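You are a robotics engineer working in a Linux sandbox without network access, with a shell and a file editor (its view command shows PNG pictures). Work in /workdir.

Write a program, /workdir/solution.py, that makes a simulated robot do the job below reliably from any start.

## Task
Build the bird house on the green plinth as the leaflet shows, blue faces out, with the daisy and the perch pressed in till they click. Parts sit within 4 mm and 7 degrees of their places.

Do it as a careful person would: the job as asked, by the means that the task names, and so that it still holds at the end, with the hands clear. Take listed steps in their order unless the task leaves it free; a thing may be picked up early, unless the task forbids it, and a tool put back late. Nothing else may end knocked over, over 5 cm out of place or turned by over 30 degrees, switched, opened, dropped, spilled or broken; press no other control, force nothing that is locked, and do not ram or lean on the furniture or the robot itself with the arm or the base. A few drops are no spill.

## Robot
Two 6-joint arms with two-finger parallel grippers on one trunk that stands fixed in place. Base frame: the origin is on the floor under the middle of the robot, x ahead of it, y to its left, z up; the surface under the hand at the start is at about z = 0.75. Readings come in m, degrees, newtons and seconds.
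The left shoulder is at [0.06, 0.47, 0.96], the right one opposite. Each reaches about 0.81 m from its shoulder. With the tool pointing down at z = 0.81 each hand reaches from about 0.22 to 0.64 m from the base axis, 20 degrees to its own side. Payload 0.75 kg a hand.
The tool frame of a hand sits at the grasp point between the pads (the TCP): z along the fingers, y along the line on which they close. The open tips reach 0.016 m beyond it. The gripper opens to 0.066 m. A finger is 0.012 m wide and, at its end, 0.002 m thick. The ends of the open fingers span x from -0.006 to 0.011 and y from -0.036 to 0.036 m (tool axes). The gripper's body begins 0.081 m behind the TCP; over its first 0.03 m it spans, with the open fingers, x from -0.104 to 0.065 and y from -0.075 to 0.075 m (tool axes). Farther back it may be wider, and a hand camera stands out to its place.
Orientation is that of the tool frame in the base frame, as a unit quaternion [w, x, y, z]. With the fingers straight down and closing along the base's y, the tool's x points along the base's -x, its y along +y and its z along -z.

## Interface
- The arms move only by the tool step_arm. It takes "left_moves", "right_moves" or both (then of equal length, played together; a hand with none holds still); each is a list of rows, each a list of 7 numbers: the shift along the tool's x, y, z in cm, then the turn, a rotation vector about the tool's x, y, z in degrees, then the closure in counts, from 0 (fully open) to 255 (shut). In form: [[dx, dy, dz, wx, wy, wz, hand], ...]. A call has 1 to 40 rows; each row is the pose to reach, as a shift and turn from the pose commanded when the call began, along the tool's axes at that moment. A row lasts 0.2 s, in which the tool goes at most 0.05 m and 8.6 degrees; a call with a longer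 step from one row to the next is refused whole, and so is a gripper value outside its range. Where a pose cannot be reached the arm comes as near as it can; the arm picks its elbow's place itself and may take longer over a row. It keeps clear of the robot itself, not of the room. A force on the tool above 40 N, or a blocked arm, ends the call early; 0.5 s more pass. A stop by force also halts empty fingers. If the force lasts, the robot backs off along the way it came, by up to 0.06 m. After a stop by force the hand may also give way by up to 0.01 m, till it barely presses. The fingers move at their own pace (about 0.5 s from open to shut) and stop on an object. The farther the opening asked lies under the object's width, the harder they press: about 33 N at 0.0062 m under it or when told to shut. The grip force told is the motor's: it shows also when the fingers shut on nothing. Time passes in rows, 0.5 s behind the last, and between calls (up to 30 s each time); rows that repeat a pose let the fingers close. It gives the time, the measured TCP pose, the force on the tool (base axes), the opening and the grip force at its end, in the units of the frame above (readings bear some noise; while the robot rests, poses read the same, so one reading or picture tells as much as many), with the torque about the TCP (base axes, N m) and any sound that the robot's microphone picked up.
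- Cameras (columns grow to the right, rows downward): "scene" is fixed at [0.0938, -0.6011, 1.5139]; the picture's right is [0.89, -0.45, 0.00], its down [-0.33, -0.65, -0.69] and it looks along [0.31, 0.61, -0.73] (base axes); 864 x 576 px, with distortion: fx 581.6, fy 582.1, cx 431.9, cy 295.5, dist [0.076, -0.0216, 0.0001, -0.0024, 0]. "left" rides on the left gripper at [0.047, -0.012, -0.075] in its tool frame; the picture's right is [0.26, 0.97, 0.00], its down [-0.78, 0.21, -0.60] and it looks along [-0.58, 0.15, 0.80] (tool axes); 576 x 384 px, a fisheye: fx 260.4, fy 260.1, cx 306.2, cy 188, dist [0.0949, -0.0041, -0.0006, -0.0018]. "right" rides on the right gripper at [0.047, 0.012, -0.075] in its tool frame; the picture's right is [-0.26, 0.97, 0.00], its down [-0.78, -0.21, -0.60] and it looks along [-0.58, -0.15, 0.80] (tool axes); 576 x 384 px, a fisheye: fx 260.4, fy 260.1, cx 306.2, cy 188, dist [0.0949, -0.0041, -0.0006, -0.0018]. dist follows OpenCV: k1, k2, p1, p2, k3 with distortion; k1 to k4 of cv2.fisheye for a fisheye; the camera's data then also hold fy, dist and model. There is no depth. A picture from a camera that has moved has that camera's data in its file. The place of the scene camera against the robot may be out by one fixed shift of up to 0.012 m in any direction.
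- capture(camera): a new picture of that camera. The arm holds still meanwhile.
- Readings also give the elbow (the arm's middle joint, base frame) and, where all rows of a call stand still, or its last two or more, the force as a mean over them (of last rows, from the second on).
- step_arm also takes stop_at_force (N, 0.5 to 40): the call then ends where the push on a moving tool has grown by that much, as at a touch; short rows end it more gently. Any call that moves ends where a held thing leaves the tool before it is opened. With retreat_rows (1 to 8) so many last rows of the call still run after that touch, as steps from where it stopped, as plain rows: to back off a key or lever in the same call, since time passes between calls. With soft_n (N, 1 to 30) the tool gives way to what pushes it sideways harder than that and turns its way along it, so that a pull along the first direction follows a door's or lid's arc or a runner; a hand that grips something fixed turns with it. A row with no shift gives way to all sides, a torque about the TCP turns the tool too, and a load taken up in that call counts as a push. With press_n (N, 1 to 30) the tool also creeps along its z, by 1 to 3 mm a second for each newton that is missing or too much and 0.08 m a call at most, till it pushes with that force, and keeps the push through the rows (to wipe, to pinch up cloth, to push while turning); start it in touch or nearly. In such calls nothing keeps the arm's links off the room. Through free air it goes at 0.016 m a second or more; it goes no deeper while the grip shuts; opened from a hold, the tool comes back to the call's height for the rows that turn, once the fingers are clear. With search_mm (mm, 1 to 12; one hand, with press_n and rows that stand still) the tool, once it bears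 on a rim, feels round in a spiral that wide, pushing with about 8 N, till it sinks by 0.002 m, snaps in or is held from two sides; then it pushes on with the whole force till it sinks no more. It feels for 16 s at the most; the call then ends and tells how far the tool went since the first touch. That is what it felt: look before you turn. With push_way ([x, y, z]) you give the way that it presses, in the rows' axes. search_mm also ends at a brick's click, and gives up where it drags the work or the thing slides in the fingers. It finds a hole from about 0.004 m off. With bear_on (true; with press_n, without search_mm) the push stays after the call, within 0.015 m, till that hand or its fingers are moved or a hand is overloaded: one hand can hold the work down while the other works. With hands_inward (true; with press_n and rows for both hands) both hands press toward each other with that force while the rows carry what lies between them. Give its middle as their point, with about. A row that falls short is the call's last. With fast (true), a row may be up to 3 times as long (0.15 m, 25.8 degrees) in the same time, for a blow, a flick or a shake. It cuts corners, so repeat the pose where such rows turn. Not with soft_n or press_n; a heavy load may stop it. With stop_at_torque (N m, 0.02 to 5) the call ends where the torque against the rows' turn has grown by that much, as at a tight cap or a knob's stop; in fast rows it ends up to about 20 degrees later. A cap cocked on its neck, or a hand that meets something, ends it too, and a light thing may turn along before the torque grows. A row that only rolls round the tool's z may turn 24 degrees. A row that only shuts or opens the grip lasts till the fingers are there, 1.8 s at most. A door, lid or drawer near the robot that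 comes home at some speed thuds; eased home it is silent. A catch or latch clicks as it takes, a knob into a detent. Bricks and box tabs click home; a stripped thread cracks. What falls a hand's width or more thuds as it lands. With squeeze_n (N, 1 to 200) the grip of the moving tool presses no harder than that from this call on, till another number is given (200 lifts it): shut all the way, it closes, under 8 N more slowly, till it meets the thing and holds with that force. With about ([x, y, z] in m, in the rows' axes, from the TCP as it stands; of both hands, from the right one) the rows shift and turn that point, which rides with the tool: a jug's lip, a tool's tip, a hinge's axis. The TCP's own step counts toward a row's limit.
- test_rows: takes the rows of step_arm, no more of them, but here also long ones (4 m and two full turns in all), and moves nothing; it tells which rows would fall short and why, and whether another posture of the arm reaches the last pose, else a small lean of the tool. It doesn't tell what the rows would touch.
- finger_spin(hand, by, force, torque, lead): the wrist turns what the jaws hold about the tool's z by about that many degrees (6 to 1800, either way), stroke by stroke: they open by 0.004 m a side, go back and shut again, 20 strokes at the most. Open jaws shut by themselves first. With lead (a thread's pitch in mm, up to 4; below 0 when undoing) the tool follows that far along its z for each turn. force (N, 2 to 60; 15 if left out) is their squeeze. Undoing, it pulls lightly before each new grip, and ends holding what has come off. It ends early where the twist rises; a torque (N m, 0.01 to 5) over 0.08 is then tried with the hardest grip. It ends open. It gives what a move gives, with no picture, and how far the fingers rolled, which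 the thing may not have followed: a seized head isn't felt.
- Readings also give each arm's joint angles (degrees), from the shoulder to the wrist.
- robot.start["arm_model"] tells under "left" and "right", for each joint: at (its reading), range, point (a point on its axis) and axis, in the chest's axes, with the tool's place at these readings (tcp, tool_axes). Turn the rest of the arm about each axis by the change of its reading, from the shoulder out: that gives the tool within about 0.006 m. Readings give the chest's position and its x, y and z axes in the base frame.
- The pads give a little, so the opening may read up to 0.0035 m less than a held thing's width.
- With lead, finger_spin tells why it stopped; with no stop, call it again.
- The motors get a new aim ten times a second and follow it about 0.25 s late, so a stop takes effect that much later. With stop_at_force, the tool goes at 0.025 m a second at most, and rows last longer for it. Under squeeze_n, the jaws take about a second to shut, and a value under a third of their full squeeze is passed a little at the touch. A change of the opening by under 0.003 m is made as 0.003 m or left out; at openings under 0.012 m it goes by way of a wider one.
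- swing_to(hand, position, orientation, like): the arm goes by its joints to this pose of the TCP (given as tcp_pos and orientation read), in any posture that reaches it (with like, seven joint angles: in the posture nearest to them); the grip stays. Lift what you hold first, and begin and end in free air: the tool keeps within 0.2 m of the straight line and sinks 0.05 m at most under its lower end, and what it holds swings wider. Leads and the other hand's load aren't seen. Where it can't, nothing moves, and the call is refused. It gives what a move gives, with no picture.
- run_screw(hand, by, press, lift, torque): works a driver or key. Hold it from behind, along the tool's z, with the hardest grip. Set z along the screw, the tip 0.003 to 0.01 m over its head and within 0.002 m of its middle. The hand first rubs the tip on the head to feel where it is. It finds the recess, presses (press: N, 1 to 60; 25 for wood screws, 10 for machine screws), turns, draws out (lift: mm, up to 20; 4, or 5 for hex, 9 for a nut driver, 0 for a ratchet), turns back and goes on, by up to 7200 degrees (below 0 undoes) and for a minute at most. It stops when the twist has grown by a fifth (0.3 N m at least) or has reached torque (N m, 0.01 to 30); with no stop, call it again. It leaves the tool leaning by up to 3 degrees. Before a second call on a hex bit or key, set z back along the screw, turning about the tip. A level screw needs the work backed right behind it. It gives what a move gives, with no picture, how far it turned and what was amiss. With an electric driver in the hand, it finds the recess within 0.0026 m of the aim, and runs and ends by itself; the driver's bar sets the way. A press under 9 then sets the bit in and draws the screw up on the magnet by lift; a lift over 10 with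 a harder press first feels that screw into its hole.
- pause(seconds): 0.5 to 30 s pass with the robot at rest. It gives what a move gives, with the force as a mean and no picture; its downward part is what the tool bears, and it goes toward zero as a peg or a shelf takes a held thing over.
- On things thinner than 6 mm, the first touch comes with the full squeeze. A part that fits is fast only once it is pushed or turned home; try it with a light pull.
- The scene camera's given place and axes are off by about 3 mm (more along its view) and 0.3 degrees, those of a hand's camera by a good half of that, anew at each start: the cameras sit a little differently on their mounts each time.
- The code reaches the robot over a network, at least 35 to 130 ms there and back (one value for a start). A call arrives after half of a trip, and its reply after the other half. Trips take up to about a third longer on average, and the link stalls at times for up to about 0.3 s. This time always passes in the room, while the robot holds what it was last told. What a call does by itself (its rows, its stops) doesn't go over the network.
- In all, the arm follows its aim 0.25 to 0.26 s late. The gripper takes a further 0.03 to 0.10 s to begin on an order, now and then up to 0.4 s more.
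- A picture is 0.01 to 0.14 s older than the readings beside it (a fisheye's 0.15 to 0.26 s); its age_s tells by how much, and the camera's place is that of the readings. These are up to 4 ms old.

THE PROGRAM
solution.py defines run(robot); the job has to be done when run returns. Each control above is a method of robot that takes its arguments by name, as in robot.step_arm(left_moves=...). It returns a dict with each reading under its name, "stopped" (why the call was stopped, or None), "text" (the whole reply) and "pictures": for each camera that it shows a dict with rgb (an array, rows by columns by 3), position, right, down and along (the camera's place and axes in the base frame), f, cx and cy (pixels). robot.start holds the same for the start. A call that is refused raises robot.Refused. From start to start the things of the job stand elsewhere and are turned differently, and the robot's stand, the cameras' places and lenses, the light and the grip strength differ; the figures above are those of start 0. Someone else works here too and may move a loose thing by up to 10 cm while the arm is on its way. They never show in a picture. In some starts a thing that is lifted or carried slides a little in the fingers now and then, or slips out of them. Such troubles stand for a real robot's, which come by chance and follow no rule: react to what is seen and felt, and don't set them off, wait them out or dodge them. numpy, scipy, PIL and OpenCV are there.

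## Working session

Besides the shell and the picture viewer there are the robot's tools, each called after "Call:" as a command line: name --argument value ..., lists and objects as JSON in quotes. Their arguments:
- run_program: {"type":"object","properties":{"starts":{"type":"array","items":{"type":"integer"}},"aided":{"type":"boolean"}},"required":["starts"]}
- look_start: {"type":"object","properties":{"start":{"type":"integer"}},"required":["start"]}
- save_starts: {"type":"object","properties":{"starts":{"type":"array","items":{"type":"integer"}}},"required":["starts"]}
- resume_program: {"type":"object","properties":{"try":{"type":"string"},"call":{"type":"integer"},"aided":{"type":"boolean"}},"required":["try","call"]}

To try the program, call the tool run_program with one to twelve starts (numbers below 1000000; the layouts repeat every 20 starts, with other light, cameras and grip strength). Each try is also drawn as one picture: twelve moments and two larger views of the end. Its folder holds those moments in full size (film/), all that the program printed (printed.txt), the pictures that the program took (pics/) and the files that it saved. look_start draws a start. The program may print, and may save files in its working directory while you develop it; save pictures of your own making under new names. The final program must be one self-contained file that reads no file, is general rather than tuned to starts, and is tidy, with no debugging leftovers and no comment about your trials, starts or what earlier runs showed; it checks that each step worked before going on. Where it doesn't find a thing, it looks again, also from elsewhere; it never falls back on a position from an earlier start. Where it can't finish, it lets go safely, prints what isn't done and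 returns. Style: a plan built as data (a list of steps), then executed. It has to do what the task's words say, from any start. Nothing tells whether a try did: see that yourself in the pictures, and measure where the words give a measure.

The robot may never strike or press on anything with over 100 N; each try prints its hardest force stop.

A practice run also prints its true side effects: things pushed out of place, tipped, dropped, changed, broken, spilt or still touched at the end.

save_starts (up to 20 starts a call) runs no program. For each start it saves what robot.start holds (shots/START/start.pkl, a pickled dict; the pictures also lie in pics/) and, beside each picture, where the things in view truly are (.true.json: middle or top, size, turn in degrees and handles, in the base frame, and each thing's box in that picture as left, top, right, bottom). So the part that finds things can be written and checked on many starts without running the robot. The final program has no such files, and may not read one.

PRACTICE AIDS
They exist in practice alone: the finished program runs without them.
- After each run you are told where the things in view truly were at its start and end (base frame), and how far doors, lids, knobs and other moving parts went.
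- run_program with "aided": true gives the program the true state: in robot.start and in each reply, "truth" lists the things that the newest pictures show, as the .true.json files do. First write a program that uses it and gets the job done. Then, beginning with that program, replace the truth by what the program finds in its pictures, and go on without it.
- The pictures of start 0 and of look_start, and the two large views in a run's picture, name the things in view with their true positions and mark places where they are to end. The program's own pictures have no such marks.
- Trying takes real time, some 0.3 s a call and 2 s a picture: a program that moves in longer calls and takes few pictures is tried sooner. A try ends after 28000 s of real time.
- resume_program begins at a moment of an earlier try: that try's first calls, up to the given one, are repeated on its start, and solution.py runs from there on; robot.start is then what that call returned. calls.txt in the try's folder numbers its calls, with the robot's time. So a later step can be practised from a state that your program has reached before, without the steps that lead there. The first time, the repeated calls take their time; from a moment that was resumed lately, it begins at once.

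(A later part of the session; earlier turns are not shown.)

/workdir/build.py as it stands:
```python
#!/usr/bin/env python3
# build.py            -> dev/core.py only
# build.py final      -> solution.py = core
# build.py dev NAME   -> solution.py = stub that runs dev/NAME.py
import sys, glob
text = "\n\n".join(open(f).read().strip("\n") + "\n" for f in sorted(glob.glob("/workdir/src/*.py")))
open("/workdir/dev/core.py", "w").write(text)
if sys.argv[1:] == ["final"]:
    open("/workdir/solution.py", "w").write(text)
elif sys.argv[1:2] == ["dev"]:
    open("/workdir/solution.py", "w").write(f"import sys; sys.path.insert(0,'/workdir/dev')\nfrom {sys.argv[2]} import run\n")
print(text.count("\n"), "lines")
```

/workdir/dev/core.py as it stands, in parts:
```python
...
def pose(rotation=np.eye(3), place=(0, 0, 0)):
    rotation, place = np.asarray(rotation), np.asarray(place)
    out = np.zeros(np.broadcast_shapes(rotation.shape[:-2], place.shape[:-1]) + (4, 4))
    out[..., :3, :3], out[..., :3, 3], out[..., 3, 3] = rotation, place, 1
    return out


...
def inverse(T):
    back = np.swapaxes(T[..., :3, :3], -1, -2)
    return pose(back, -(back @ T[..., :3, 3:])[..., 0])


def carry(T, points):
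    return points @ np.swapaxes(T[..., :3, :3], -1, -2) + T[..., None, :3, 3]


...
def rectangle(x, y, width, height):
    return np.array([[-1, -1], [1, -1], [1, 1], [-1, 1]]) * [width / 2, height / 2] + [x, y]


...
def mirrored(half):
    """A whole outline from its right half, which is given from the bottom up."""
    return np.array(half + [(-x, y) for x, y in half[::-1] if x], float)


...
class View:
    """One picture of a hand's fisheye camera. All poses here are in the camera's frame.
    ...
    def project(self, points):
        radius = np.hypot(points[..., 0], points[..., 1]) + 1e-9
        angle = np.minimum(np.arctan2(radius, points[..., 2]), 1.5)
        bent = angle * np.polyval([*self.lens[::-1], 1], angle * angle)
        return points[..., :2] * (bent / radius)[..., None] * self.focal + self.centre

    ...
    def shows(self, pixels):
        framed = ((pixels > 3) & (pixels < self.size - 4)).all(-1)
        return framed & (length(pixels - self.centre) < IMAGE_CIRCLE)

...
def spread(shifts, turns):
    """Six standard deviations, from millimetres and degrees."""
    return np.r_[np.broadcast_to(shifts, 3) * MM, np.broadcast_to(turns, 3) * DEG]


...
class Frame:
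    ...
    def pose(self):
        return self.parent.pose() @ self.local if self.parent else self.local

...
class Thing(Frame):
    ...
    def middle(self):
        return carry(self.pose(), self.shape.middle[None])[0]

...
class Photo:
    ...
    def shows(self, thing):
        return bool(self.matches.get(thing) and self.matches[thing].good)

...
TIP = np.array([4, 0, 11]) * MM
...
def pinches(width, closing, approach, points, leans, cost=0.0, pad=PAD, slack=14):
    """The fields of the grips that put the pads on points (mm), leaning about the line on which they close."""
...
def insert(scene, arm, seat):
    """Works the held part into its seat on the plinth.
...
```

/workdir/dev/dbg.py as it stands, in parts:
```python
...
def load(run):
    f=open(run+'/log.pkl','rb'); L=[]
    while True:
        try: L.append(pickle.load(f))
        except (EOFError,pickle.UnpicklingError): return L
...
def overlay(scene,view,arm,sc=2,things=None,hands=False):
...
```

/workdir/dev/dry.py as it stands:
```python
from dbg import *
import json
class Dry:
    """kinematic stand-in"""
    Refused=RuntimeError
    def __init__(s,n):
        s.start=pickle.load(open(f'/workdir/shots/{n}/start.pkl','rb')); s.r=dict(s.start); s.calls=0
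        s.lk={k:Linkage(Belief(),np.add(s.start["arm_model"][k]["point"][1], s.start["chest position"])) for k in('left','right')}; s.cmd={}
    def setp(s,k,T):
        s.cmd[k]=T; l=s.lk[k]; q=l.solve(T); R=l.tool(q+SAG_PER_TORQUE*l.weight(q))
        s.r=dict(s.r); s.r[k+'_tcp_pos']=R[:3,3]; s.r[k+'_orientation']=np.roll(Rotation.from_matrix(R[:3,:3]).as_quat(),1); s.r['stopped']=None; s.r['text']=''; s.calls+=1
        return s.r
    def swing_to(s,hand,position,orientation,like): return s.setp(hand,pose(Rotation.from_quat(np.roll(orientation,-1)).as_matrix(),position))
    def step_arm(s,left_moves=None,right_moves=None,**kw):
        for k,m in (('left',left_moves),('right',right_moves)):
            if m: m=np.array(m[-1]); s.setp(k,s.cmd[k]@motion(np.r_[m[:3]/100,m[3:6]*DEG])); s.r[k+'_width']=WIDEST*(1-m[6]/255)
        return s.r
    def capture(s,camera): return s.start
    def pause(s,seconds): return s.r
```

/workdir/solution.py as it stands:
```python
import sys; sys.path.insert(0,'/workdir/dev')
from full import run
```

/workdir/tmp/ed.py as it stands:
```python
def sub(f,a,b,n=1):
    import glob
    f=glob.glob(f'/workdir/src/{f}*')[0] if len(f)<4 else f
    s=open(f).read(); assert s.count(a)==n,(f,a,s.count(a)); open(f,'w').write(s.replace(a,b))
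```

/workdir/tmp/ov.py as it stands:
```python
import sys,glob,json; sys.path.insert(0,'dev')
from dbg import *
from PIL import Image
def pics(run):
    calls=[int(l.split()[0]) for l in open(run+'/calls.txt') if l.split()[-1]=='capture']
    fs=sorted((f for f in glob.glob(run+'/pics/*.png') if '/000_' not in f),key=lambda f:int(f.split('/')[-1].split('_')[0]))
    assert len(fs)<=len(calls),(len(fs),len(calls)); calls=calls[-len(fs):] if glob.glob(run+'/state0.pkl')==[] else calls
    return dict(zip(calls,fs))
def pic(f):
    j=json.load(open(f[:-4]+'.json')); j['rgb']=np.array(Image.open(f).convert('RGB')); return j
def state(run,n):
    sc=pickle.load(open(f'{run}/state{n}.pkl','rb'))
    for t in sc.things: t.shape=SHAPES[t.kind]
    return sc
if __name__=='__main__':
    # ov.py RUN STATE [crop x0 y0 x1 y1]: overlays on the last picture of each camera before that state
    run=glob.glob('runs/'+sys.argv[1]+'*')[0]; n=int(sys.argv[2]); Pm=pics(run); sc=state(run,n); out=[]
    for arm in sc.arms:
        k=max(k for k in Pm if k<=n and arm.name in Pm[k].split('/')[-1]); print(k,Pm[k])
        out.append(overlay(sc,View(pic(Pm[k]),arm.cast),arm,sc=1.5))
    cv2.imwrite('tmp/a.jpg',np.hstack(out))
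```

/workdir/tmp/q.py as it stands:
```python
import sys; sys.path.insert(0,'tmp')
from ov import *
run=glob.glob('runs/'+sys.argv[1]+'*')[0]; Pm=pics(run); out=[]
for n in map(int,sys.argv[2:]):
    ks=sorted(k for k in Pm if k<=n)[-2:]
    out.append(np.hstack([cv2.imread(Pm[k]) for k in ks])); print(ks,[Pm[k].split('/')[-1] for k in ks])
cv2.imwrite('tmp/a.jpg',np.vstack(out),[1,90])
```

```bash
cd /workdir; cat > tmp/fz.py <<'P'
import sys; sys.path.insert(0,'tmp')
from ov import *
# fz.py RUN STATE KIND : zoomed overlays of things of a kind in the last two pictures
run=glob.glob('runs/'+sys.argv[1]+'*')[0]; n=int(sys.argv[2]); Pm=pics(run); sc=state(run,n); out=[]
for arm in sc.arms:
    k=max(k for k in Pm if k<=n and arm.name in Pm[k].split('/')[-1])
    v=View(pic(Pm[k]),arm.cast)
    for t in sc.all(sys.argv[3]):
        u=v.project(carry(inverse(arm.camera.pose()),t.middle()[None]))[0]
        if not v.shows(u): continue
        S=4; im=overlay(sc,v,arm,sc=S,things=[t]); raw=overlay(sc,v,arm,sc=S,things=[sc.all('lamp')[0]])
        h=int(sys.argv[4]) if len(sys.argv)>4 else 60
        c=lambda im: cv2.resize(cv2.copyMakeBorder(im,h*S,h*S,h*S,h*S,0)[int(u[1]*S):int(u[1]*S)+2*h*S,int(u[0]*S):int(u[0]*S)+2*h*S],(480,480))
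        out.append(np.vstack([c(im),c(raw)]))
cv2.imwrite('tmp/a.jpg',np.hstack(out[:3]),[1,92])
P
python3 tmp/fz.py 048_start77 894 fence 70
```

```text
(no output)
```

View /workdir/tmp/a.jpg

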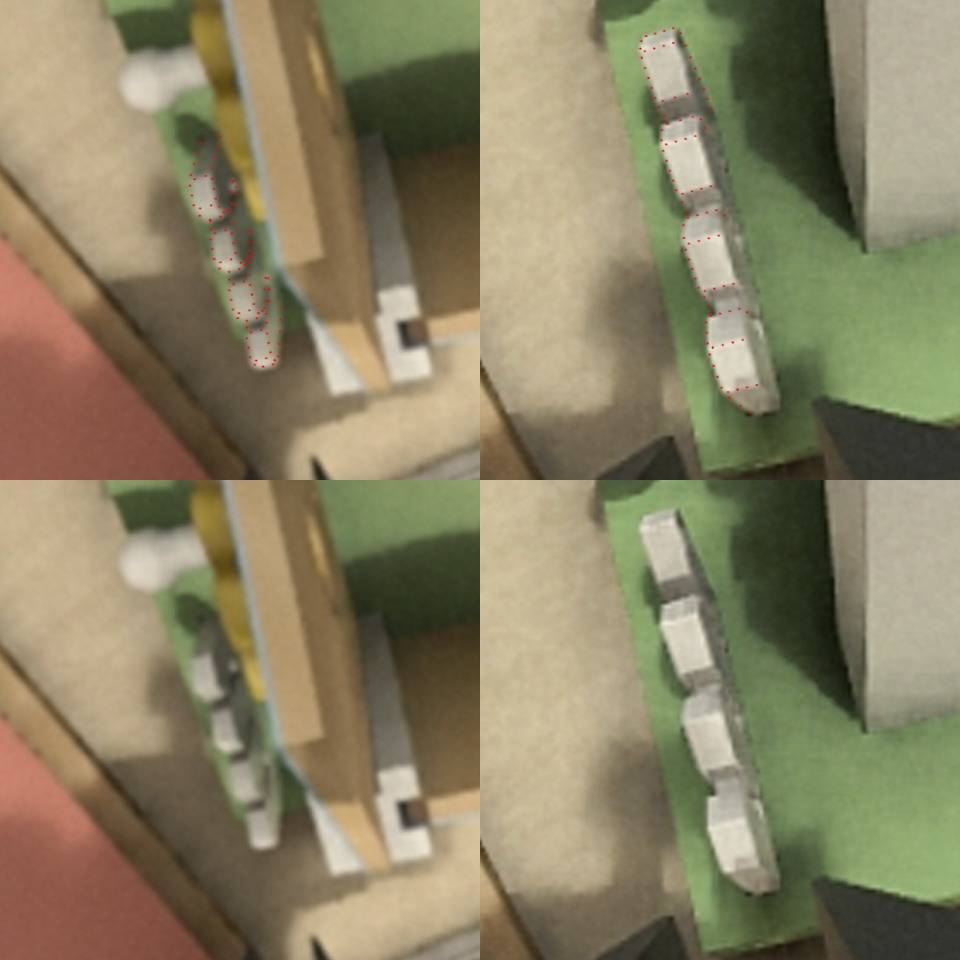

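```bash
cd /workdir; python3 tmp/q.py 048_start77 794 843
```

```text
[793, 794] ['850_left.png', '851_right.png']
[842, 843] ['900_left.png', '901_right.png']
```

View /workdir/tmp/a.jpg

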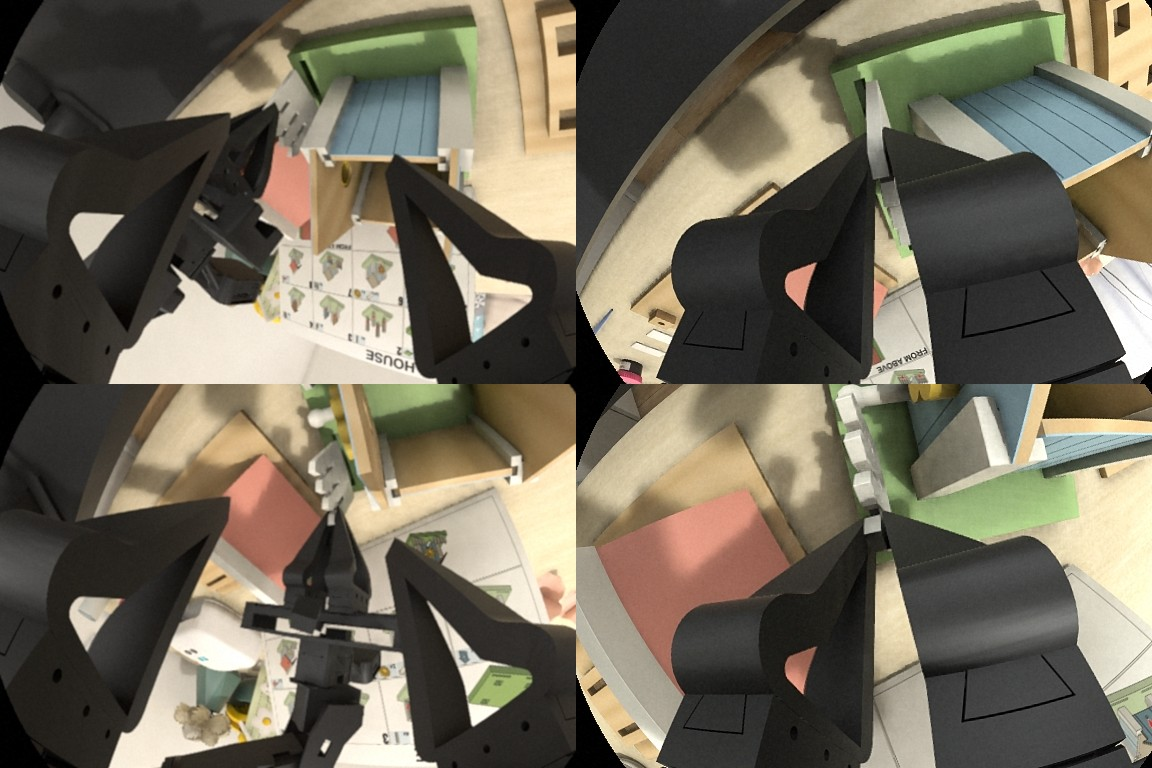

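```bash
cd /workdir; grep -o "^\[[0-9]*\] . pic.*" runs/04[68]*/out.txt | python3 -c "
import sys,re
R=[]
for l in sys.stdin:
    for m in re.finditer(r'fence:(\d+)/([\d.]+)',l): R.append((int(m[1]),m[2],l.split(' pic')[0]))
R.sort(reverse=True)
for r in R[:14]: print(r)
"
```

```text
(289, '0.80', 'runs/048_start62/out.txt:[768] r')
(288, '0.83', 'runs/046_start53/out.txt:[751] r')
(287, '0.78', 'runs/048_start62/out.txt:[761] r')
(287, '0.76', 'runs/046_start53/out.txt:[746] r')
(284, '0.74', 'runs/048_start63/out.txt:[832] r')
(279, '0.79', 'runs/048_start60/out.txt:[843] r')
(277, '0.71', 'runs/048_start60/out.txt:[837] r')
(273, '0.84', 'runs/048_start63/out.txt:[838] r')
(252, '0.85', 'runs/048_start62/out.txt:[781] r')
(248, '0.87', 'runs/046_start53/out.txt:[767] r')
(240, '0.89', 'runs/048_start60/out.txt:[856] r')
(240, '0.85', 'runs/048_start62/out.txt:[790] r')
(239, '0.88', 'runs/046_start53/out.txt:[776] r')
(232, '0.87', 'runs/048_start60/out.txt:[865] r')
```

```bash
cd /workdir; python3 tmp/q.py 048_start62 761 768
```

```text
[755, 761] ['812_right.png', '819_right.png']
[767, 768] ['825_left.png', '826_right.png']
```

View /workdir/tmp/a.jpg

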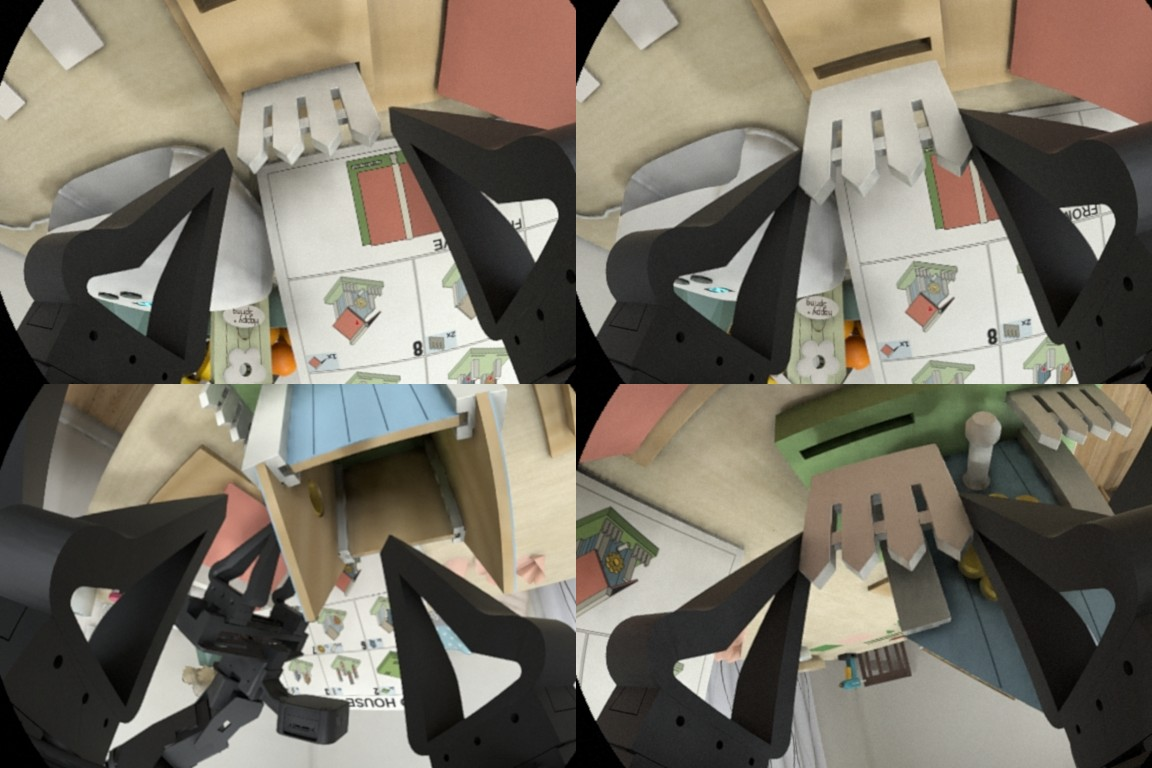

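```bash
cd /workdir; grep -n "way_from\|pick_up" runs/048_start62/out.txt | tail -8; sed -n 1,135p src/20_shapes.py
```

```text
332:  [711] 1616s pick_up (24s) [-0.75 -0.4  -0.55]mm [-0.25  0.72 -0.11]deg w4.8
333:  [711] 1616s way_from_hand (0s) 1.3 right 21deg@[-24.   0.  46.]w6 > None
351:  [746] 1698s way_from_table (0s) 3.6 right 20deg@[ 0. -0. 44.]w60 > None
355:  [761] 1724s pick_up (26s) [-0.2  -0.56  0.33]mm [-0.17  0.15 -0.08]deg w58.9
356:  [761] 1724s way_from_hand (0s) 1.5 right 20deg@[ 0.  0. 44.]w60 > None
374:  [796] 1813s way_from_table (0s) 0.9 right 30deg@[ 0.  2. 97.]w14 > None
378:  [810] 1834s pick_up (21s) [ 0.14  0.65 -0.01]mm [ 0.03  0.05 -0.22]deg w13.3
379:  [810] 1834s way_from_hand (0s) 0.4 right 30deg@[-0.  1. 97.]w14 > None
# ------------------------------------------------------------------------------------------ shapes

GREEN, BLUE, RED, YELLOW, WHITE, WOOD, BLACK = range(7)
SHARP, ROUNDED, STRIPE = range(3)
UPRIGHT = turn(X, 90 * DEG)


def rectangle(x, y, width, height):
    return np.array([[-1, -1], [1, -1], [1, 1], [-1, 1]]) * [width / 2, height / 2] + [x, y]


def arc(x, y, radius, degrees):
    angles = np.asarray(degrees) * DEG
    return np.c_[np.cos(angles), np.sin(angles)] * radius + [x, y]


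def circle(x, y, radius, corners=20):
    return arc(x, y, radius, np.arange(corners) * 360 / corners)


def mirrored(half):
    """A whole outline from its right half, which is given from the bottom up."""
    return np.array(half + [(-x, y) for x, y in half[::-1] if x], float)


def level(outline, z):
    return np.c_[outline, np.full(len(outline), float(z))]


class Shape:
    """A rigid thing: edges and coloured spots to see it by, convex solids to keep clear of."""

    def __init__(self, spacing=8):
        self.spacing, self.round = spacing, False
        self.edges, self.spots, self.solids, self.skin = [], [], [], []

    def edge(self, frame, a, b, normal_1, normal_2, kind=SHARP):
        R = frame[:3, :3]
        self.edges.append((*carry(frame, np.array([a, b])), R @ normal_1, R @ normal_2, kind))

    def spot(self, frame, points, normal, colour):
        self.spots += [(p, frame[:3, :3] @ normal, colour) for p in carry(frame, points)]

    def solid(self, corners):
        hull = ConvexHull(corners)
        self.solids.append(np.unique(hull.equations.round(5), axis=0) * [1, 1, 1, MM])
        for face in hull.points[hull.simplices]:
            n = int(length(face - np.roll(face, 1, 0)).max() / self.spacing * 2) + 1
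            self.skin += [np.array([i, j, n - i - j]) @ face / n
                          for i in range(n + 1) for j in range(n + 1 - i)]
        self.skin = list(hull.points[hull.vertices]) + self.skin
        return self

    def block(self, outline, z0, z1, frame=SAME):
        return self.solid(carry(frame, np.r_[level(outline, z0), level(outline, z1)]))

    def prism(self, outline, z0, z1, colour, frame=SAME, top=None, pieces=None, sockets=(),
              holes=(), stripes=(), kind=SHARP):
        """An outline drawn out from z0 to z1. Pieces are convex outlines that fill it."""
        outline = np.array(outline, float)
        sides = np.roll(outline, -1, 0) - outline
        normals = unit(level(sides[:, ::-1] * [1, -1], 0))
        for i, (a, side) in enumerate(zip(outline, sides)):
            self.edge(frame, [*a, z1], [*(a + side), z1], Z, normals[i])
            self.edge(frame, [*a, z0], [*(a + side), z0], -Z, normals[i])
            if np.cross(normals[i - 1], normals[i])[2] > 0:
                self.edge(frame, [*a, z0], [*a, z1], normals[i - 1], normals[i], kind)
            for u, z in product(self.stations(0, length(side)), self.stations(z0, z1)):
                self.spot(frame, level([a + unit(side) * u], z), normals[i], colour)
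        for z, normal, paint, cuts in ((z1, Z, colour if top is None else top, [*sockets, *holes]),
                                       (z0, -Z, colour, holes)):
            for cut in cuts:
                for a, b in zip(cut, np.roll(cut, -1, 0)):
                    self.edge(frame, [*a, z], [*b, z], normal, normal)
            grid = product(*(self.stations(*span) for span in zip(outline.min(0), outline.max(0))))
            inner = [p for p in grid if cv2.pointPolygonTest(np.float32(outline), p, True) > 1.5
                     and all(cv2.pointPolygonTest(np.float32(c), p, True) < -2 for c in cuts)]
            self.spot(frame, level(np.reshape(inner, (-1, 2)), z), normal, paint)
        for a, b in stripes:
            self.edge(frame, [*a, z1], [*b, z1], Z, Z, STRIPE)
        for piece in [outline] if pieces is None else pieces:
            self.block(piece, z0, z1, frame)
        return self

    def lathe(self, profile, colour, corners=16):
        """A profile of (radius, height) pairs, from the bottom up, turned about z."""
        profile, self.round = np.array(profile, float), True
        sides = np.diff(profile, axis=0)
        normals = unit(np.c_[sides[:, 1], 0 * sides[:, 1], -sides[:, 0]])
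        points = np.insert(profile, 1, 0, axis=1)
        ahead, half = (turn(Z, k * np.pi / corners)[:3, :3] for k in (2, 1))
        for frame, k in product(turn(Z, np.arange(corners) * 2 * np.pi / corners), range(len(sides))):
            if sides[k, 1]:
                self.edge(frame, points[k], points[k + 1], half.T @ normals[k], half @ normals[k], ROUNDED)
                for u in self.stations(0, length(sides[k])):
                    self.spot(frame, points[k] + unit(points[[k + 1]] - points[k]) * u, normals[k], colour)
            if k and normals[k - 1] @ (points[k + 1] - points[k]) < 0:
                self.edge(frame, points[k], ahead @ points[k], half @ normals[k - 1], half @ normals[k], ROUNDED)
        return self

    def stations(self, start, end):
        count = max(1, round((end - start) / self.spacing))
        return start + (np.arange(count) + 0.5) * (end - start) / count

    def done(self):
        """Turns the drawing into arrays in metres."""
        if self.edges:
            a, b, self.normal_1, self.normal_2, self.kind = map(np.array, zip(*self.edges))
            self.start, self.end = a * MM, b * MM
            spots, normals, colours = map(np.array, zip(*self.spots))
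            bare = self.distance((spots + normals) * MM) > -0.5 * MM
            self.spots, self.spot_normals, self.colours = spots[bare] * MM, normals[bare], colours[bare]
            self.size = length(np.ptp(self.spots, axis=0)) / 2
        skin = np.array(self.skin)
        first = np.unique(np.round(skin / self.spacing), axis=0, return_index=True)[1]
        self.skin = skin[np.union1d(first, ConvexHull(skin).vertices)] * MM
        self.middle = (self.skin.min(0) + self.skin.max(0)) / 2
        self.radius = length(self.skin - self.middle).max()
        return self

    def joined(self, members):
        """This shape together with others, which are (shape, pose) pairs."""
        whole, members = copy(self), [(self, SAME), *members]
        for name in ("start", "end", "spots", "skin"):
            setattr(whole, name, np.concatenate([carry(T, getattr(s, name)) for s, T in members]))
        for name in ("normal_1", "normal_2", "spot_normals"):
            setattr(whole, name, np.concatenate([getattr(s, name) @ T[:3, :3].T for s, T in members]))
        for name in ("kind", "colours"):
            setattr(whole, name, np.concatenate([getattr(s, name) for s, _ in members]))
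        whole.solids = [planes @ inverse(T) for s, T in members for planes in s.solids]
        whole.radius = length(whole.skin - whole.middle).max()
        return whole

    def distance(self, points):
        """No more than the distance of points from the shape; below zero inside it."""
```

```bash
cd /workdir; cat > tmp/ff.py <<'P'
import sys; sys.path.insert(0,'tmp')
from ov import *
run='runs/048_start62'; Pm=pics(run); sc=state(run,746); arm=sc.arms[1]
out=[]
for k in (761,768):
    v=View(pic(Pm[k]),arm.cast); sh=SHAPES['fence']; best=None
    G=GRIPS['fence']
    for idx in zip(*np.nonzero(G.width>.05)):
        g=G[idx]
        if abs(np.degrees(np.arccos(-g.pose[2,2]))-20)>1: continue
        M=inverse(arm.camera.local)@inverse(g.pose)
        m=v.fit(sh,M,M,np.diag(spread(2,2)**2),[],(8,5,3.5,2.5,2,2),3)
        if best is None or m.score>best.score: best=m
    print(best.edges,best.edge_share)
    M=best.pose
    for side in (1,-1):
        if side*inverse(M)[1,3]>0: y=3*side
    # rectify on the near face
    S=9; xs=np.arange(-36,36,1/S); zs=np.arange(64,-6,-1/S)
    P=np.stack([*np.meshgrid(xs,zs)],-1); P3=np.stack([P[...,0],0*P[...,0]+y,P[...,1]],-1)*MM
    u=v.project(carry(M,P3.reshape(-1,3))).reshape(*P.shape).astype(np.float32)
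    im=cv2.remap(np.uint8(v.rgb[...,::-1]),u,None,cv2.INTER_CUBIC)
    im=np.uint8(np.clip((im-60.)*1.6,0,255))
    for z in (0,24,39,45,52,58): 
        r=int((64-z)*S); im[r,::4]=(0,0,255); cv2.putText(im,str(z),(0,r),0,.4,(0,0,255))
    for x in (-30,-18,-14,-2,2,14,18,30): im[::4,int((x+36)*S)]=(0,0,255)
    out.append(im)
cv2.imwrite('tmp/a.jpg',np.hstack(out),[1,92])
P
python3 tmp/ff.py
```

```text
395 0.7875649658050683
400 0.800679023206525
```

View /workdir/tmp/a.jpg

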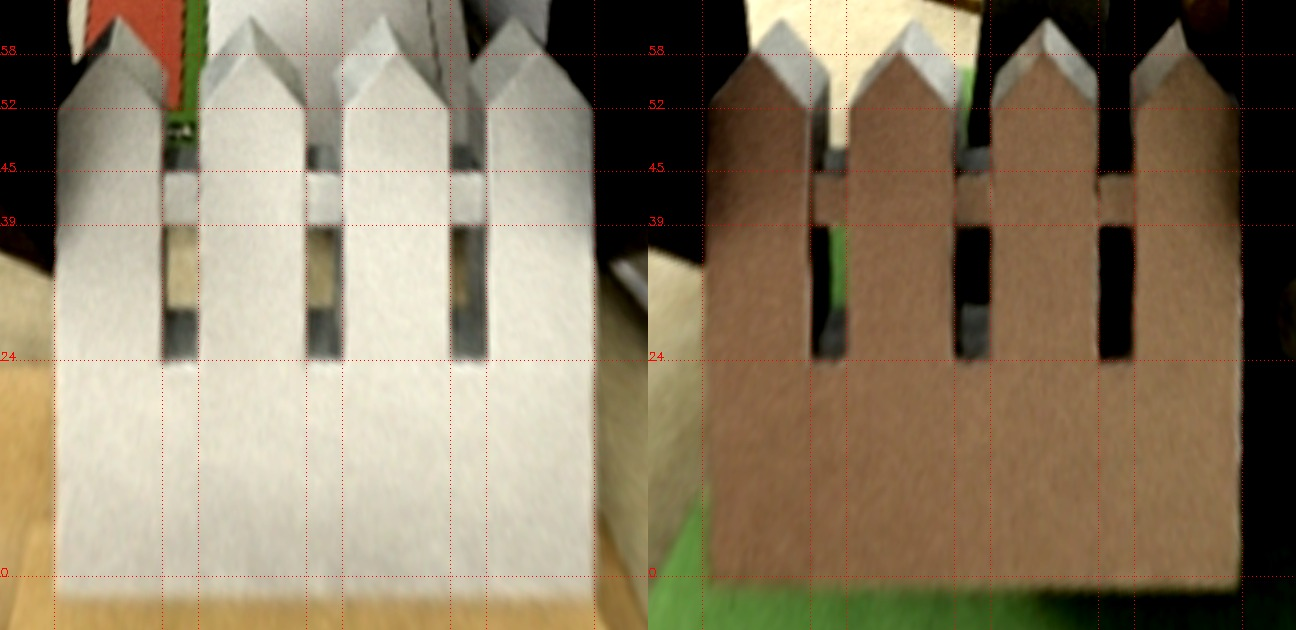

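```bash
cd /workdir; python3 tmp/q.py 048_start75 734 759; python3 - <<'P'
import sys; sys.path[:0]=['dev','tmp']
from dbg import *
L=load('runs/048_start75')
for i in range(715,770):
    n,kw,r=L[i]
    for t in r.get('truth') or []:
        if n=='capture' and 'fence' in t['name'] and t['centre'][1]>-.15: print(i,t['centre'],t['foot_top_z'],t['yaw'],t['tilt'])
P
```

```text
[733, 734] ['789_left.png', '790_right.png']
[758, 759] ['814_left.png', '815_right.png']
728 [0.35, 0.012, 0.799] [0.764, 0.834] -173.0 13
729 [0.35, 0.012, 0.799] [0.764, 0.834] -173.0 13
733 [0.348, 0.011, 0.794] [0.756, 0.832] -172.0 22
734 [0.348, 0.011, 0.794] [0.756, 0.832] -172.0 22
749 [0.353, 0.012, 0.799] [0.764, 0.834] -172.0 13
750 [0.353, 0.012, 0.799] [0.764, 0.834] -172.0 13
758 [0.352, 0.012, 0.794] [0.756, 0.833] -172.0 24
759 [0.352, 0.012, 0.794] [0.756, 0.833] -172.0 24
762 [0.353, 0.012, 0.795] [0.756, 0.833] -172.0 24
763 [0.353, 0.012, 0.795] [0.756, 0.833] -172.0 24
768 [0.352, 0.013, 0.795] [0.756, 0.833] -172.0 24
769 [0.352, 0.013, 0.795] [0.756, 0.833] -172.0 24
```

View /workdir/tmp/a.jpg

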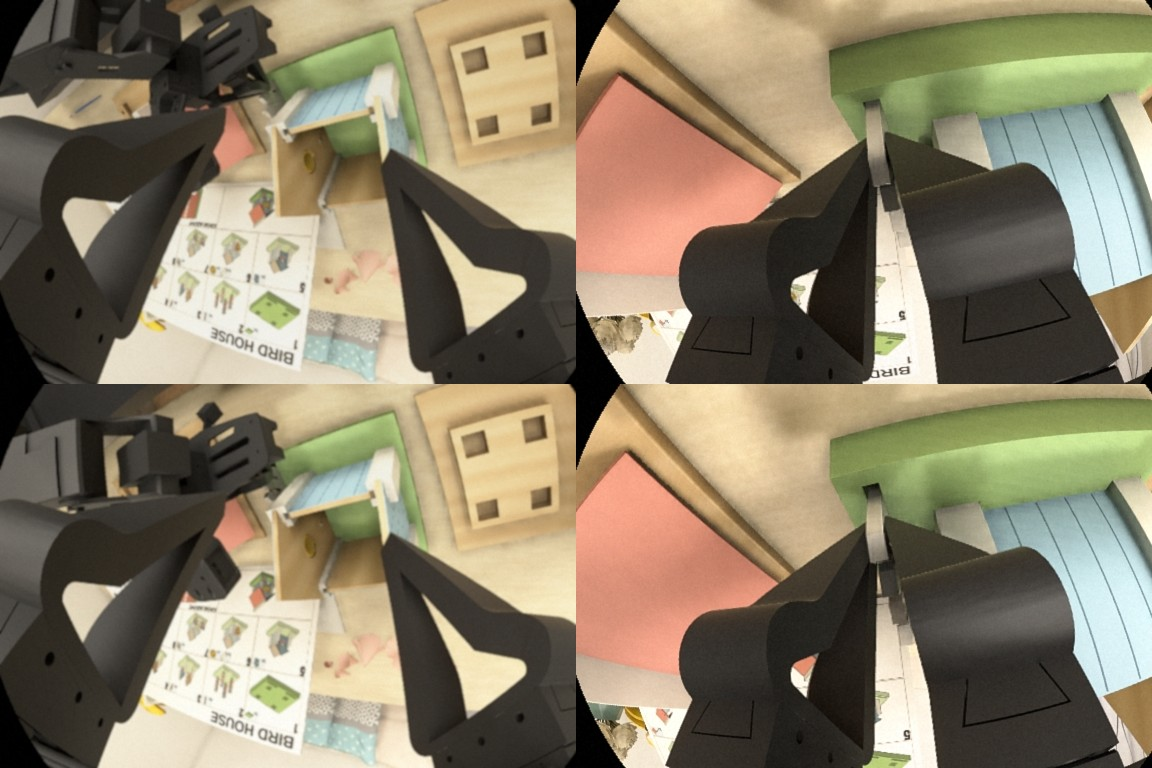

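```bash
cd /workdir; cp -r src tmp/src_1110; python3 - <<'P'
import sys; sys.path.insert(0,'tmp')
from ed import sub
sub('20','''    outline = mirrored([(30, 0), (30, 52), (24, 58), (18, 52), (18, 45), (14, 45), (14, 52),
                        (8, 58), (2, 52), (2, 45)])
    picket = mirrored([(6, 0), (6, 52), (0, 58)])
    pieces = [rectangle(0, 22.5, 60, 45)] + [picket + [x, 0] for x in (-24, -8, 8, 24)]''','''    outline = mirrored([(30, 0), (30, 54), (24, 60), (18, 54), (18, 47), (14, 47), (14, 54),
                        (8, 60), (2, 54), (2, 47)])
    picket = mirrored([(6, 0), (6, 54), (0, 60)])
    pieces = [rectangle(0, 23.5, 60, 47)] + [picket + [x, 0] for x in (-24, -8, 8, 24)]''')
sub('20','rectangle(x, 31.5, 4, 15)','rectangle(x, 33.5, 4, 15)')
sub('76','''    "fence": pinches(6, Y, -Z, [(x, 0, 46) for x in (-24, -8, 8, 24)], range(-70, 71, 10), slack=10)[::2]
             + pinches(60, X, -Z, [(0, 0, 44)], range(-90, 91, 10), 1.5)[::2],''','''    "fence": pinches(60, X, -Z, [(0, 0, 44)], range(-90, 91, 10))[::2]
             + pinches(6, Y, -Z, [(-8, 0, 46), (8, 0, 46)], range(-70, 71, 10), 3, slack=10)[::2]
             + pinches(6, Y, -Z, [(-24, 0, 46), (24, 0, 46)], range(-70, 71, 10), 5, slack=10)[::2]
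             + pinches(6, Y, -X, [(20, 0, 12)], (0, 30, 60, 90), 1, slack=10),''')
P
./build.py; cat tmp/p7.py; cat dev/truth.py | head -60
```

```text
2420 lines
import sys,time; sys.path.insert(0,'tmp')
from p4 import *
I0=int(sys.argv[1])
for n in map(int,sys.argv[2:]):
    sc,pl=setup(n,I0); g=pl.pose(); s=f'{n:2d} ({g[0,3]:.2f} {g[1,3]:+.2f} {heading(g)/DEG:3.0f}) '
    for k,T in SEATS[I0:]:
        parts=[t for t in sc.all(k) if t.parent is not pl]; d=FITS[k].depth*MM; t0=time.time(); track=rising(pl.pose()@T,0,d/2,d+.012)
        w=way_from_table(sc,parts,track)
        if w.part is None: s+=k[:2]+':NONE '; parts[0].put(pl,pl.pose()@T,spread(.1,.1)); continue
        s+=f"{k[:2]}{w.cost:.0f}{w.arm.name[0]}"+(f'w{w.grip.width*1e3:.0f}' if k in('fence','perch') else ''); part=w.part
        for _ in range(3):
            if w.next_grip is None: break
            a=sc.other(w.arm); w.arm.load=None; a.load=part; a.grip=w.next_grip; part.put(a.hand,a.hand.pose()@inverse(a.grip.pose),spread(.1,.1))
            s+='>'+(f'w{a.grip.width*1e3:.0f}' if k in('fence','perch') else ''); w=way_from_hand(sc,a,track)
            if not np.isfinite(w.cost): s+='STUCK'; break
        for a in sc.arms: a.load=None
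        s+=(f'({time.time()-t0:.0f}s) ' if time.time()-t0>6 else ' ')
        part.put(pl,pl.pose()@T,spread(.1,.1))
    print(s,flush=True)
from dbg import *
import json
from dry import Dry
def things_of(n):
    T={}
    for cam in ('scene','left','right'):
        for t in json.load(open(f'/workdir/shots/{n}/pics/000_{cam}.true.json'))['things']: T[(t['name'],tuple(t['centre']))]=t
    return list(T.values())
def true_scene(n):
    sc=Scene(Dry(n)); sc.unseen=[]; TT=things_of(n); s=spread(.3,.2)
    def get(name): return [t for t in TT if name in t['name']]
    def add(k,par,T): t=sc.add(k); t.put(par,T,s); return t
    def flat(t,z=.75): return P(*t['centre'][:2],z,t['yaw'])
    add('plinth',sc.table,flat(get('plinth')[0]))
    w=sorted(get('side wall'),key=lambda t:t['centre'][0])[0]
    bl=add('left board',sc.table,flat(w)@inverse(at(*PANEL_RACK[0],0)))
    br=add('right board',sc.table,flat([t for t in get('parts board') if t['centre'][1]<0][0]))
    for xy,yaw in zip(POST_RACK,(0,90,0,-90)): add('post',bl,bl.pose()@at(*xy,13,yaw))
    for xy,k in zip(PANEL_RACK,PANELS): add(k,bl,bl.pose()@at(*xy,13))
    for xy in FENCE_RACK: add('fence',br,br.pose()@at(*xy,13))
    add('roof',sc.table,flat(get('roof')[0],.759))
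    d=get('daisy')[0]; add('daisy',sc.table,flat(d,.759))
    p=get('perch')[0]
    add('perch',sc.table,P(*p['centre'],p['yaw']+180)@turn(X,p['tilt']*DEG)@shift([0,0,-.0245]))
    c=br.pose()[:3,3]
    lf=get('lealeaf') or [t for t in TT if 'leaflet' in t['name'] and 'yaw' in t and t['centre'][2]>.85]
    add('leaflet',sc.table,P(*(np.array(lf[0]['centre'][:2]) if lf else c[:2]+[.225,.045]),.75,-90)@shift([0,.004,0]))
    add('lamp',sc.table,P(c[0]+.157,c[1]-.28,.75,-90))
    for a in sc.arms:
        T=a.linkage.tool(a.holding(PARKED)); a.command=T; a.note(sc.robot.setp(a.name,T))
    return sc
```

```bash
cd /workdir; python3 - <<'P'
import sys; sys.path.insert(0,'tmp')
from ed import sub
sub('78','arm.grip = replace(grip, cost=0.0)','arm.grip = replace(grip, cost=float(grip.cost))')
sub('76','range(-120, 1, 15), 1.5, TIP, 7)','range(-120, 1, 15), 4, TIP, 7)')
P
./build.py; (timeout 560 python3 tmp/p7.py 8 0 1 2 3 4 5 6 7 8 9 > tmp/o1.txt 2>&1 &  timeout 560 python3 tmp/p7.py 8 10 11 12 13 14 15 16 17 18 19 > tmp/o2.txt 2>&1; wait); cat tmp/o1.txt tmp/o2.txt
```

```text
2420 lines
 0 (0.37 +0.05 -16) pe12rw16 da9r fe2rw60 fe2rw60 ro1r 
 1 (0.35 -0.08 -23) pe14rw11>w49>w11(10s) da7r fe3rw60 fe2rw60 ro0r 
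 2 (0.37 +0.05 -15) pe:NONE da9r fe2rw60 fe2rw60 ro1r 
 3 (0.47 +0.04 -69) pe7rw11 da8r fe2rw60 fe2rw60 ro1r 
 4 (0.37 -0.10 -10) pe:NONE da13r fe3rw60 fe2rw60 ro1r 
 5 (0.37 +0.06 -15) pe15rw11>w49>w11(8s) da9r fe2rw60 fe2rw60 ro1r 
 6 (0.41 -0.03 -23) pe4rw11 da9r fe2rw60 fe2rw60 ro1r 
 7 (0.36 +0.07 -14) pe14rw11>w49>w11(8s) da9r fe2rw60 fe2rw60 ro1r 
 8 (0.36 +0.02 -17) pe3rw11 da13r fe2rw60 fe2rw60 ro1r 
 9 (0.35 +0.06 -14) pe7rw11 da9r fe2rw60 fe2rw60 ro1r 
10 (0.37 +0.05 -15) pe9rw11 da9r fe2rw60 fe2rw60 ro1r 
11 (0.37 +0.01 -18) pe6rw11 da9r fe2rw60 fe2rw60 ro1r 
12 (0.37 +0.02  -3) pe14rw11 da12r fe2rw60 fe2rw60 ro1r 
13 (0.35 +0.12 -11) pe14rw11>w49>w11(6s) da13r fe2rw60 fe2rw60 ro1r 
14 (0.35 -0.04 -19) pe16rw11>w49>w11(6s) da15r fe3rw60 fe2rw60 ro1r 
15 (0.35 +0.05   1) pe3rw11 da14r fe2rw60 fe2rw60 ro1r 
16 (0.36 -0.05  -5) pe8rw11 da14r fe3rw60 fe2rw60 ro1r 
17 (0.35 +0.00  -2) pe21rw49>w11>w11 da13r fe2rw60 fe2rw60 ro1r 
18 (0.35 -0.11  -8) pe3rw11 da11r fe2rw60 fe2rw60 ro1r 
19 (0.37 +0.12 -13) pe19rw49>w11>w11(7s) da15r fe2rw60 fe2rw60 ro1r 
```

```bash
cd /workdir; python3 - <<'P'
import sys; sys.path.insert(0,'tmp')
from ed import sub
sub('76','range(-120, 1, 15), 4, TIP, 7)','range(-120, 1, 15), 6, TIP, 7)')
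P
./build.py; grep -h "pick_up" runs/04[1268]*/out.txt | sed 's/\[ */[/g; s/  */ /g' | awk '{print}' | python3 -c "
import sys,re
for l in sys.stdin:
    v=[float(x) for x in re.findall(r'-?\d+\.?\d*',l.split(')')[1])]
    if max(map(abs,v[:3]))>3 or max(map(abs,v[3:6]))>3: print(l.strip())
"; n=$(grep -n "step 9" runs/048_start63/out.txt | head -1 | cut -d: -f1); sed -n "$n,+16p" runs/048_start63/out.txt | cut -c1-200; grep -n "drilled\|plain" runs/048_start63/out.txt | head -4
```

```text
2420 lines
[164] 371s pick_up (20s) [0.51 0.41 -8.25]mm [0. -0.07 -0.55]deg w21.1
[258] 533s pick_up (21s) [0.83 -0.32 -5.98]mm [0.22 -0.09 -0.49]deg w21.1
[486] 919s pick_up (18s) [0.17 13.11 0.85]mm [4.9 -0.14 4.23]deg w4.8
[501] 1006s pick_up (24s) [-4.57 0.86 -0.84]mm [0.21 1.67 -0.59]deg w4.8
[480] 1030s pick_up (26s) [-0.16 -6.83 -3.77]mm [-11.37 0.64 0.06]deg w9.6
[387] 777s pick_up (22s) [0.66 11.72 0.08]mm [6.91 -0.01 -0.01]deg w4.9
[487] 956s pick_up (19s) [-0.15 12.11 1.13]mm [4.46 -0.01 4.11]deg w4.9
[425] 927s pick_up (26s) [0.21 -9.51 -0.09]mm [-3.44 0.17 3.59]deg w4.8
[909] 1887s pick_up (22s) [1.15 -3.94 -1.85]mm [-1.02 0.03 -0.1 ]deg w10.0
[184] 444s pick_up (22s) [-2.77 4.41 -1.31]mm [2.23 1.39 0.51]deg w21.1
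[476] 1113s pick_up (21s) [-0.06 12.76 0.61]mm [4.71 -0.1 4.19]deg w5.0
=== [463] 1092s step 9 fit a drilled gable to the plinth cpu 133
  [463] 1092s way_from_table (0s) 0.9 left 30deg@[ -0.   0. 132.]w6 > None
[468] l pic leftbo:248/0.94 drille:65/0.96 plinth:35/0.94 roof:22/0.18!0.8 rightb:36/0.64
[471] l pic leftbo:257/0.93 drille:80/1.00 plinth:27/0.95 roof:25/0.26!0.8 post:15/0.82 rightb:37/0.62
[476] l pic drille:117/0.97 plinth:40/0.89 leftbo:247/0.88
  [476] 1113s pick_up (21s) [-0.06 12.76  0.61]mm [ 4.71 -0.1   4.19]deg w5.0
  [476] 1113s way_from_hand (0s) 0.6 left 30deg@[ -0.  -2. 132.]w6 > None
[482] l pic plinth:29/0.58 drille:117/0.99 roof:87/0.22!0.8 leftbo:129/0.99 post:49/0.93 post:30/0.78 wall:57/0.67 plaing:93/0.80 rightb:101/0.66 fence:51/0.76
[482] r pic plinth:71/0.93 drille:263/0.42!0.9 leftbo:23/0.90 post:34/0.39!0.1 post:125/0.99 post:52/0.82 post:72/0.99 wall:36/0.99 plaing:44/0.61!0.4
[482]   seen  slip [ 0.1  0.  -0.1][ 0.1 -0.4 -0.1] plinth [-0.1 -0.4 -0.1] 
[487]   hover [1 1] [1.6 -3.1 6.9][-12.1  2.5 -0.2]
[494]   enter  [2.5  6.1 -13.4][0.3 0. 0.4]
[498] l pic plinth:30/1.00 drille:113/0.97 roof:103/0.20!0.8 leftbo:48/0.91 post:57/0.92 post:25/0.48!0.4 wall:64/0.79 plaing:105/0.79 rightb:160/0.85 daisy:52/0.95 perch:27/0.82
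[498] r pic plinth:67/0.83 drille:279/0.51 leftbo:27/0.95 post:111/0.90 post:50/0.79 post:74/0.51 wall:32/0.73 plaing:45/0.46!0.6
[498]   seen [-5.6  5.9 -15.2][0.2 2.7 0.6] slip [ 1.4 -0.1 -0.7][ 0.   2.6 -0.6] plinth [-0.2 -0.   0. ] 
[502]   rock  [0.3 -0.4 -58.7][0.1 -0. -0.1]
[509]   push_home  [1.3 -1.9 -92.9][-0.2 -0.2 -0.2]
33:[75] l pic plinth:94/1.00 leftbo:272/0.88 post:99/0.94 post:126/0.65 post:89/0.98 post:121/0.83 wall:72/0.78 wall:22/0.67 plaing:39/0.87
34:[78] l pic leftbo:318/0.87 post:124/0.89 post:128/0.74 post:114/0.99 post:89/0.69 wall:15/0.89 wall:81/0.86 drille:140/0.90 plaing:86/0.93
35:[81] l pic leftbo:185/0.86 post:34/0.99 wall:91/0.70 wall:83/0.74 drille:167/0.79 plaing:169/0.97
36:[84] l pic plinth:32/0.97 leftbo:194/0.86 post:63/0.97 post:37/0.99 wall:129/0.72 wall:155/0.90 drille:201/0.92 plaing:116/0.76Traceback (most recent call last):
  File "<string>", line 4, in <module>
    v=[float(x) for x in re.findall(r'-?\d+\.?\d*',l.split(')')[1])]
                                                   ~~~~~~~~~~~~^^^
IndexError: list index out of range
```

```bash
cd /workdir; grep -h "pick_up\|hand_over" runs/04[68]*/out.txt | sed 's/\[ */[/g; s/  */ /g' | grep "w4[6-9]\|w1[0-5]\|w9\|w5[0-9]\." | cut -d' ' -f4,6- | sed 's/mm//;s/deg//' | python3 -c "
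import sys,re
R={}
for l in sys.stdin:
    v=[float(x) for x in re.findall(r'-?\d+\.?\d*',l)]
    if len(v)==7: R.setdefault(int(v[6]//2*2),[]).append(v)
import numpy as np
np.set_printoptions(precision=1,suppress=True,linewidth=200)
for k in sorted(R): a=np.array(R[k]); print(k,len(a),'rms',np.sqrt((a[:,:6]**2).mean(0)),'max',abs(a[:,:6]).max(0))
"; cat src/40_belief.py
```

```text
8 9 rms [0.8 2.  1.4 0.4 0.6 0.4] max [1.6 5.4 3.8 0.8 1.7 1. ]
10 1 rms [1.1 3.9 1.9 1.  0.  0.1] max [1.1 3.9 1.9 1.  0.  0.1]
12 10 rms [0.2 0.5 0.9 0.2 0.1 0.3] max [0.4 0.8 2.5 0.4 0.2 0.8]
14 5 rms [0.8 1.3 0.6 1.3 0.7 0.1] max [1.1 2.9 0.7 2.6 1.4 0.2]
46 14 rms [0.4 0.4 0.7 0.4 0.4 0.3] max [0.8 0.8 1.5 0.7 0.9 0.9]
48 1 rms [0.5 0.5 0.3 0.4 0.1 0.1] max [0.5 0.5 0.3 0.4 0.1 0.1]
58 5 rms [0.5 0.4 0.5 0.4 0.4 0.1] max [1.1 0.6 0.7 0.7 0.9 0.2]
# -------------------------------------------------------------------------------------- estimation

def spread(shifts, turns):
    """Six standard deviations, from millimetres and degrees."""
    return np.r_[np.broadcast_to(shifts, 3) * MM, np.broadcast_to(turns, 3) * DEG]


class Belief:
    """A Kalman filter over the errors of all members. Each member keeps its own mean."""

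    def __init__(self):
        self.covariance = np.zeros((0, 0))
        self.members = []

    def enlist(self, member, deviations):
        start = len(self.covariance)
        self.covariance = np.pad(self.covariance, (0, len(deviations)))
        self.covariance[start:, start:] = np.diag(np.square(deviations))
        self.members.append(member)
        return slice(start, len(self.covariance))

    def relation(self, eye, thing):
        """A thing's pose as seen from another, that pose's Jacobian and its covariance."""
        T = thing.pose()
        rows = adjoint(inverse(T)) @ (thing.jacobian() - eye.jacobian())
        return inverse(eye.pose()) @ T, rows, rows @ self.covariance @ rows.T

    def update(self, eye, thing, measured, information, gradient=np.zeros(6)):
        total = np.zeros(len(self.covariance))
        for _ in range(5):
            expected, rows, covariance = self.relation(eye, thing)
            gain = self.covariance @ rows.T @ np.linalg.inv(np.eye(6) + information @ covariance)
            error = twist(inverse(measured) @ expected) - rows @ total
            step = gain @ (gradient - information @ error) - total
            total += step
            for member in self.members:
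                member.correct(step[member.index])
            if np.abs(step).max() < 2e-3:
                break
        self.covariance -= gain @ information @ rows @ self.covariance
        self.covariance = (self.covariance + self.covariance.T) / 2


class Frame:
    """A pose that is estimated against its parent, or against the robot's base if it has none."""

    def __init__(self, belief, parent=None, local=SAME, deviations=np.zeros(6)):
        self.belief, self.parent, self.local = belief, parent, local
        self.index = belief.enlist(self, deviations)

    def pose(self):
        return self.parent.pose() @ self.local if self.parent else self.local

    def jacobian(self):
        rows = self.parent.jacobian() if self.parent else np.zeros((6, len(self.belief.covariance)))
        rows[:, self.index] += adjoint(self.pose())
        return rows

    def correct(self, step):
        self.local = self.local @ motion(step)

    def fade(self, kept):
        self.belief.covariance[self.index] *= kept
        self.belief.covariance[:, self.index] *= kept

    def loosen(self, deviations, axes=None):
        """Allows for an unseen move, along and about the given axes or else its own."""
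        into = np.eye(6) if axes is None else adjoint(inverse(self.pose()) @ axes)
        self.belief.covariance[self.index, self.index] += into * np.square(deviations) @ into.T

    def put(self, parent, T, deviations, axes=None):
        """Starts afresh at pose T in the base frame."""
        self.parent, self.local = parent, inverse(parent.pose()) @ T if parent else T
        self.fade(0)
        self.loosen(deviations, axes)
```

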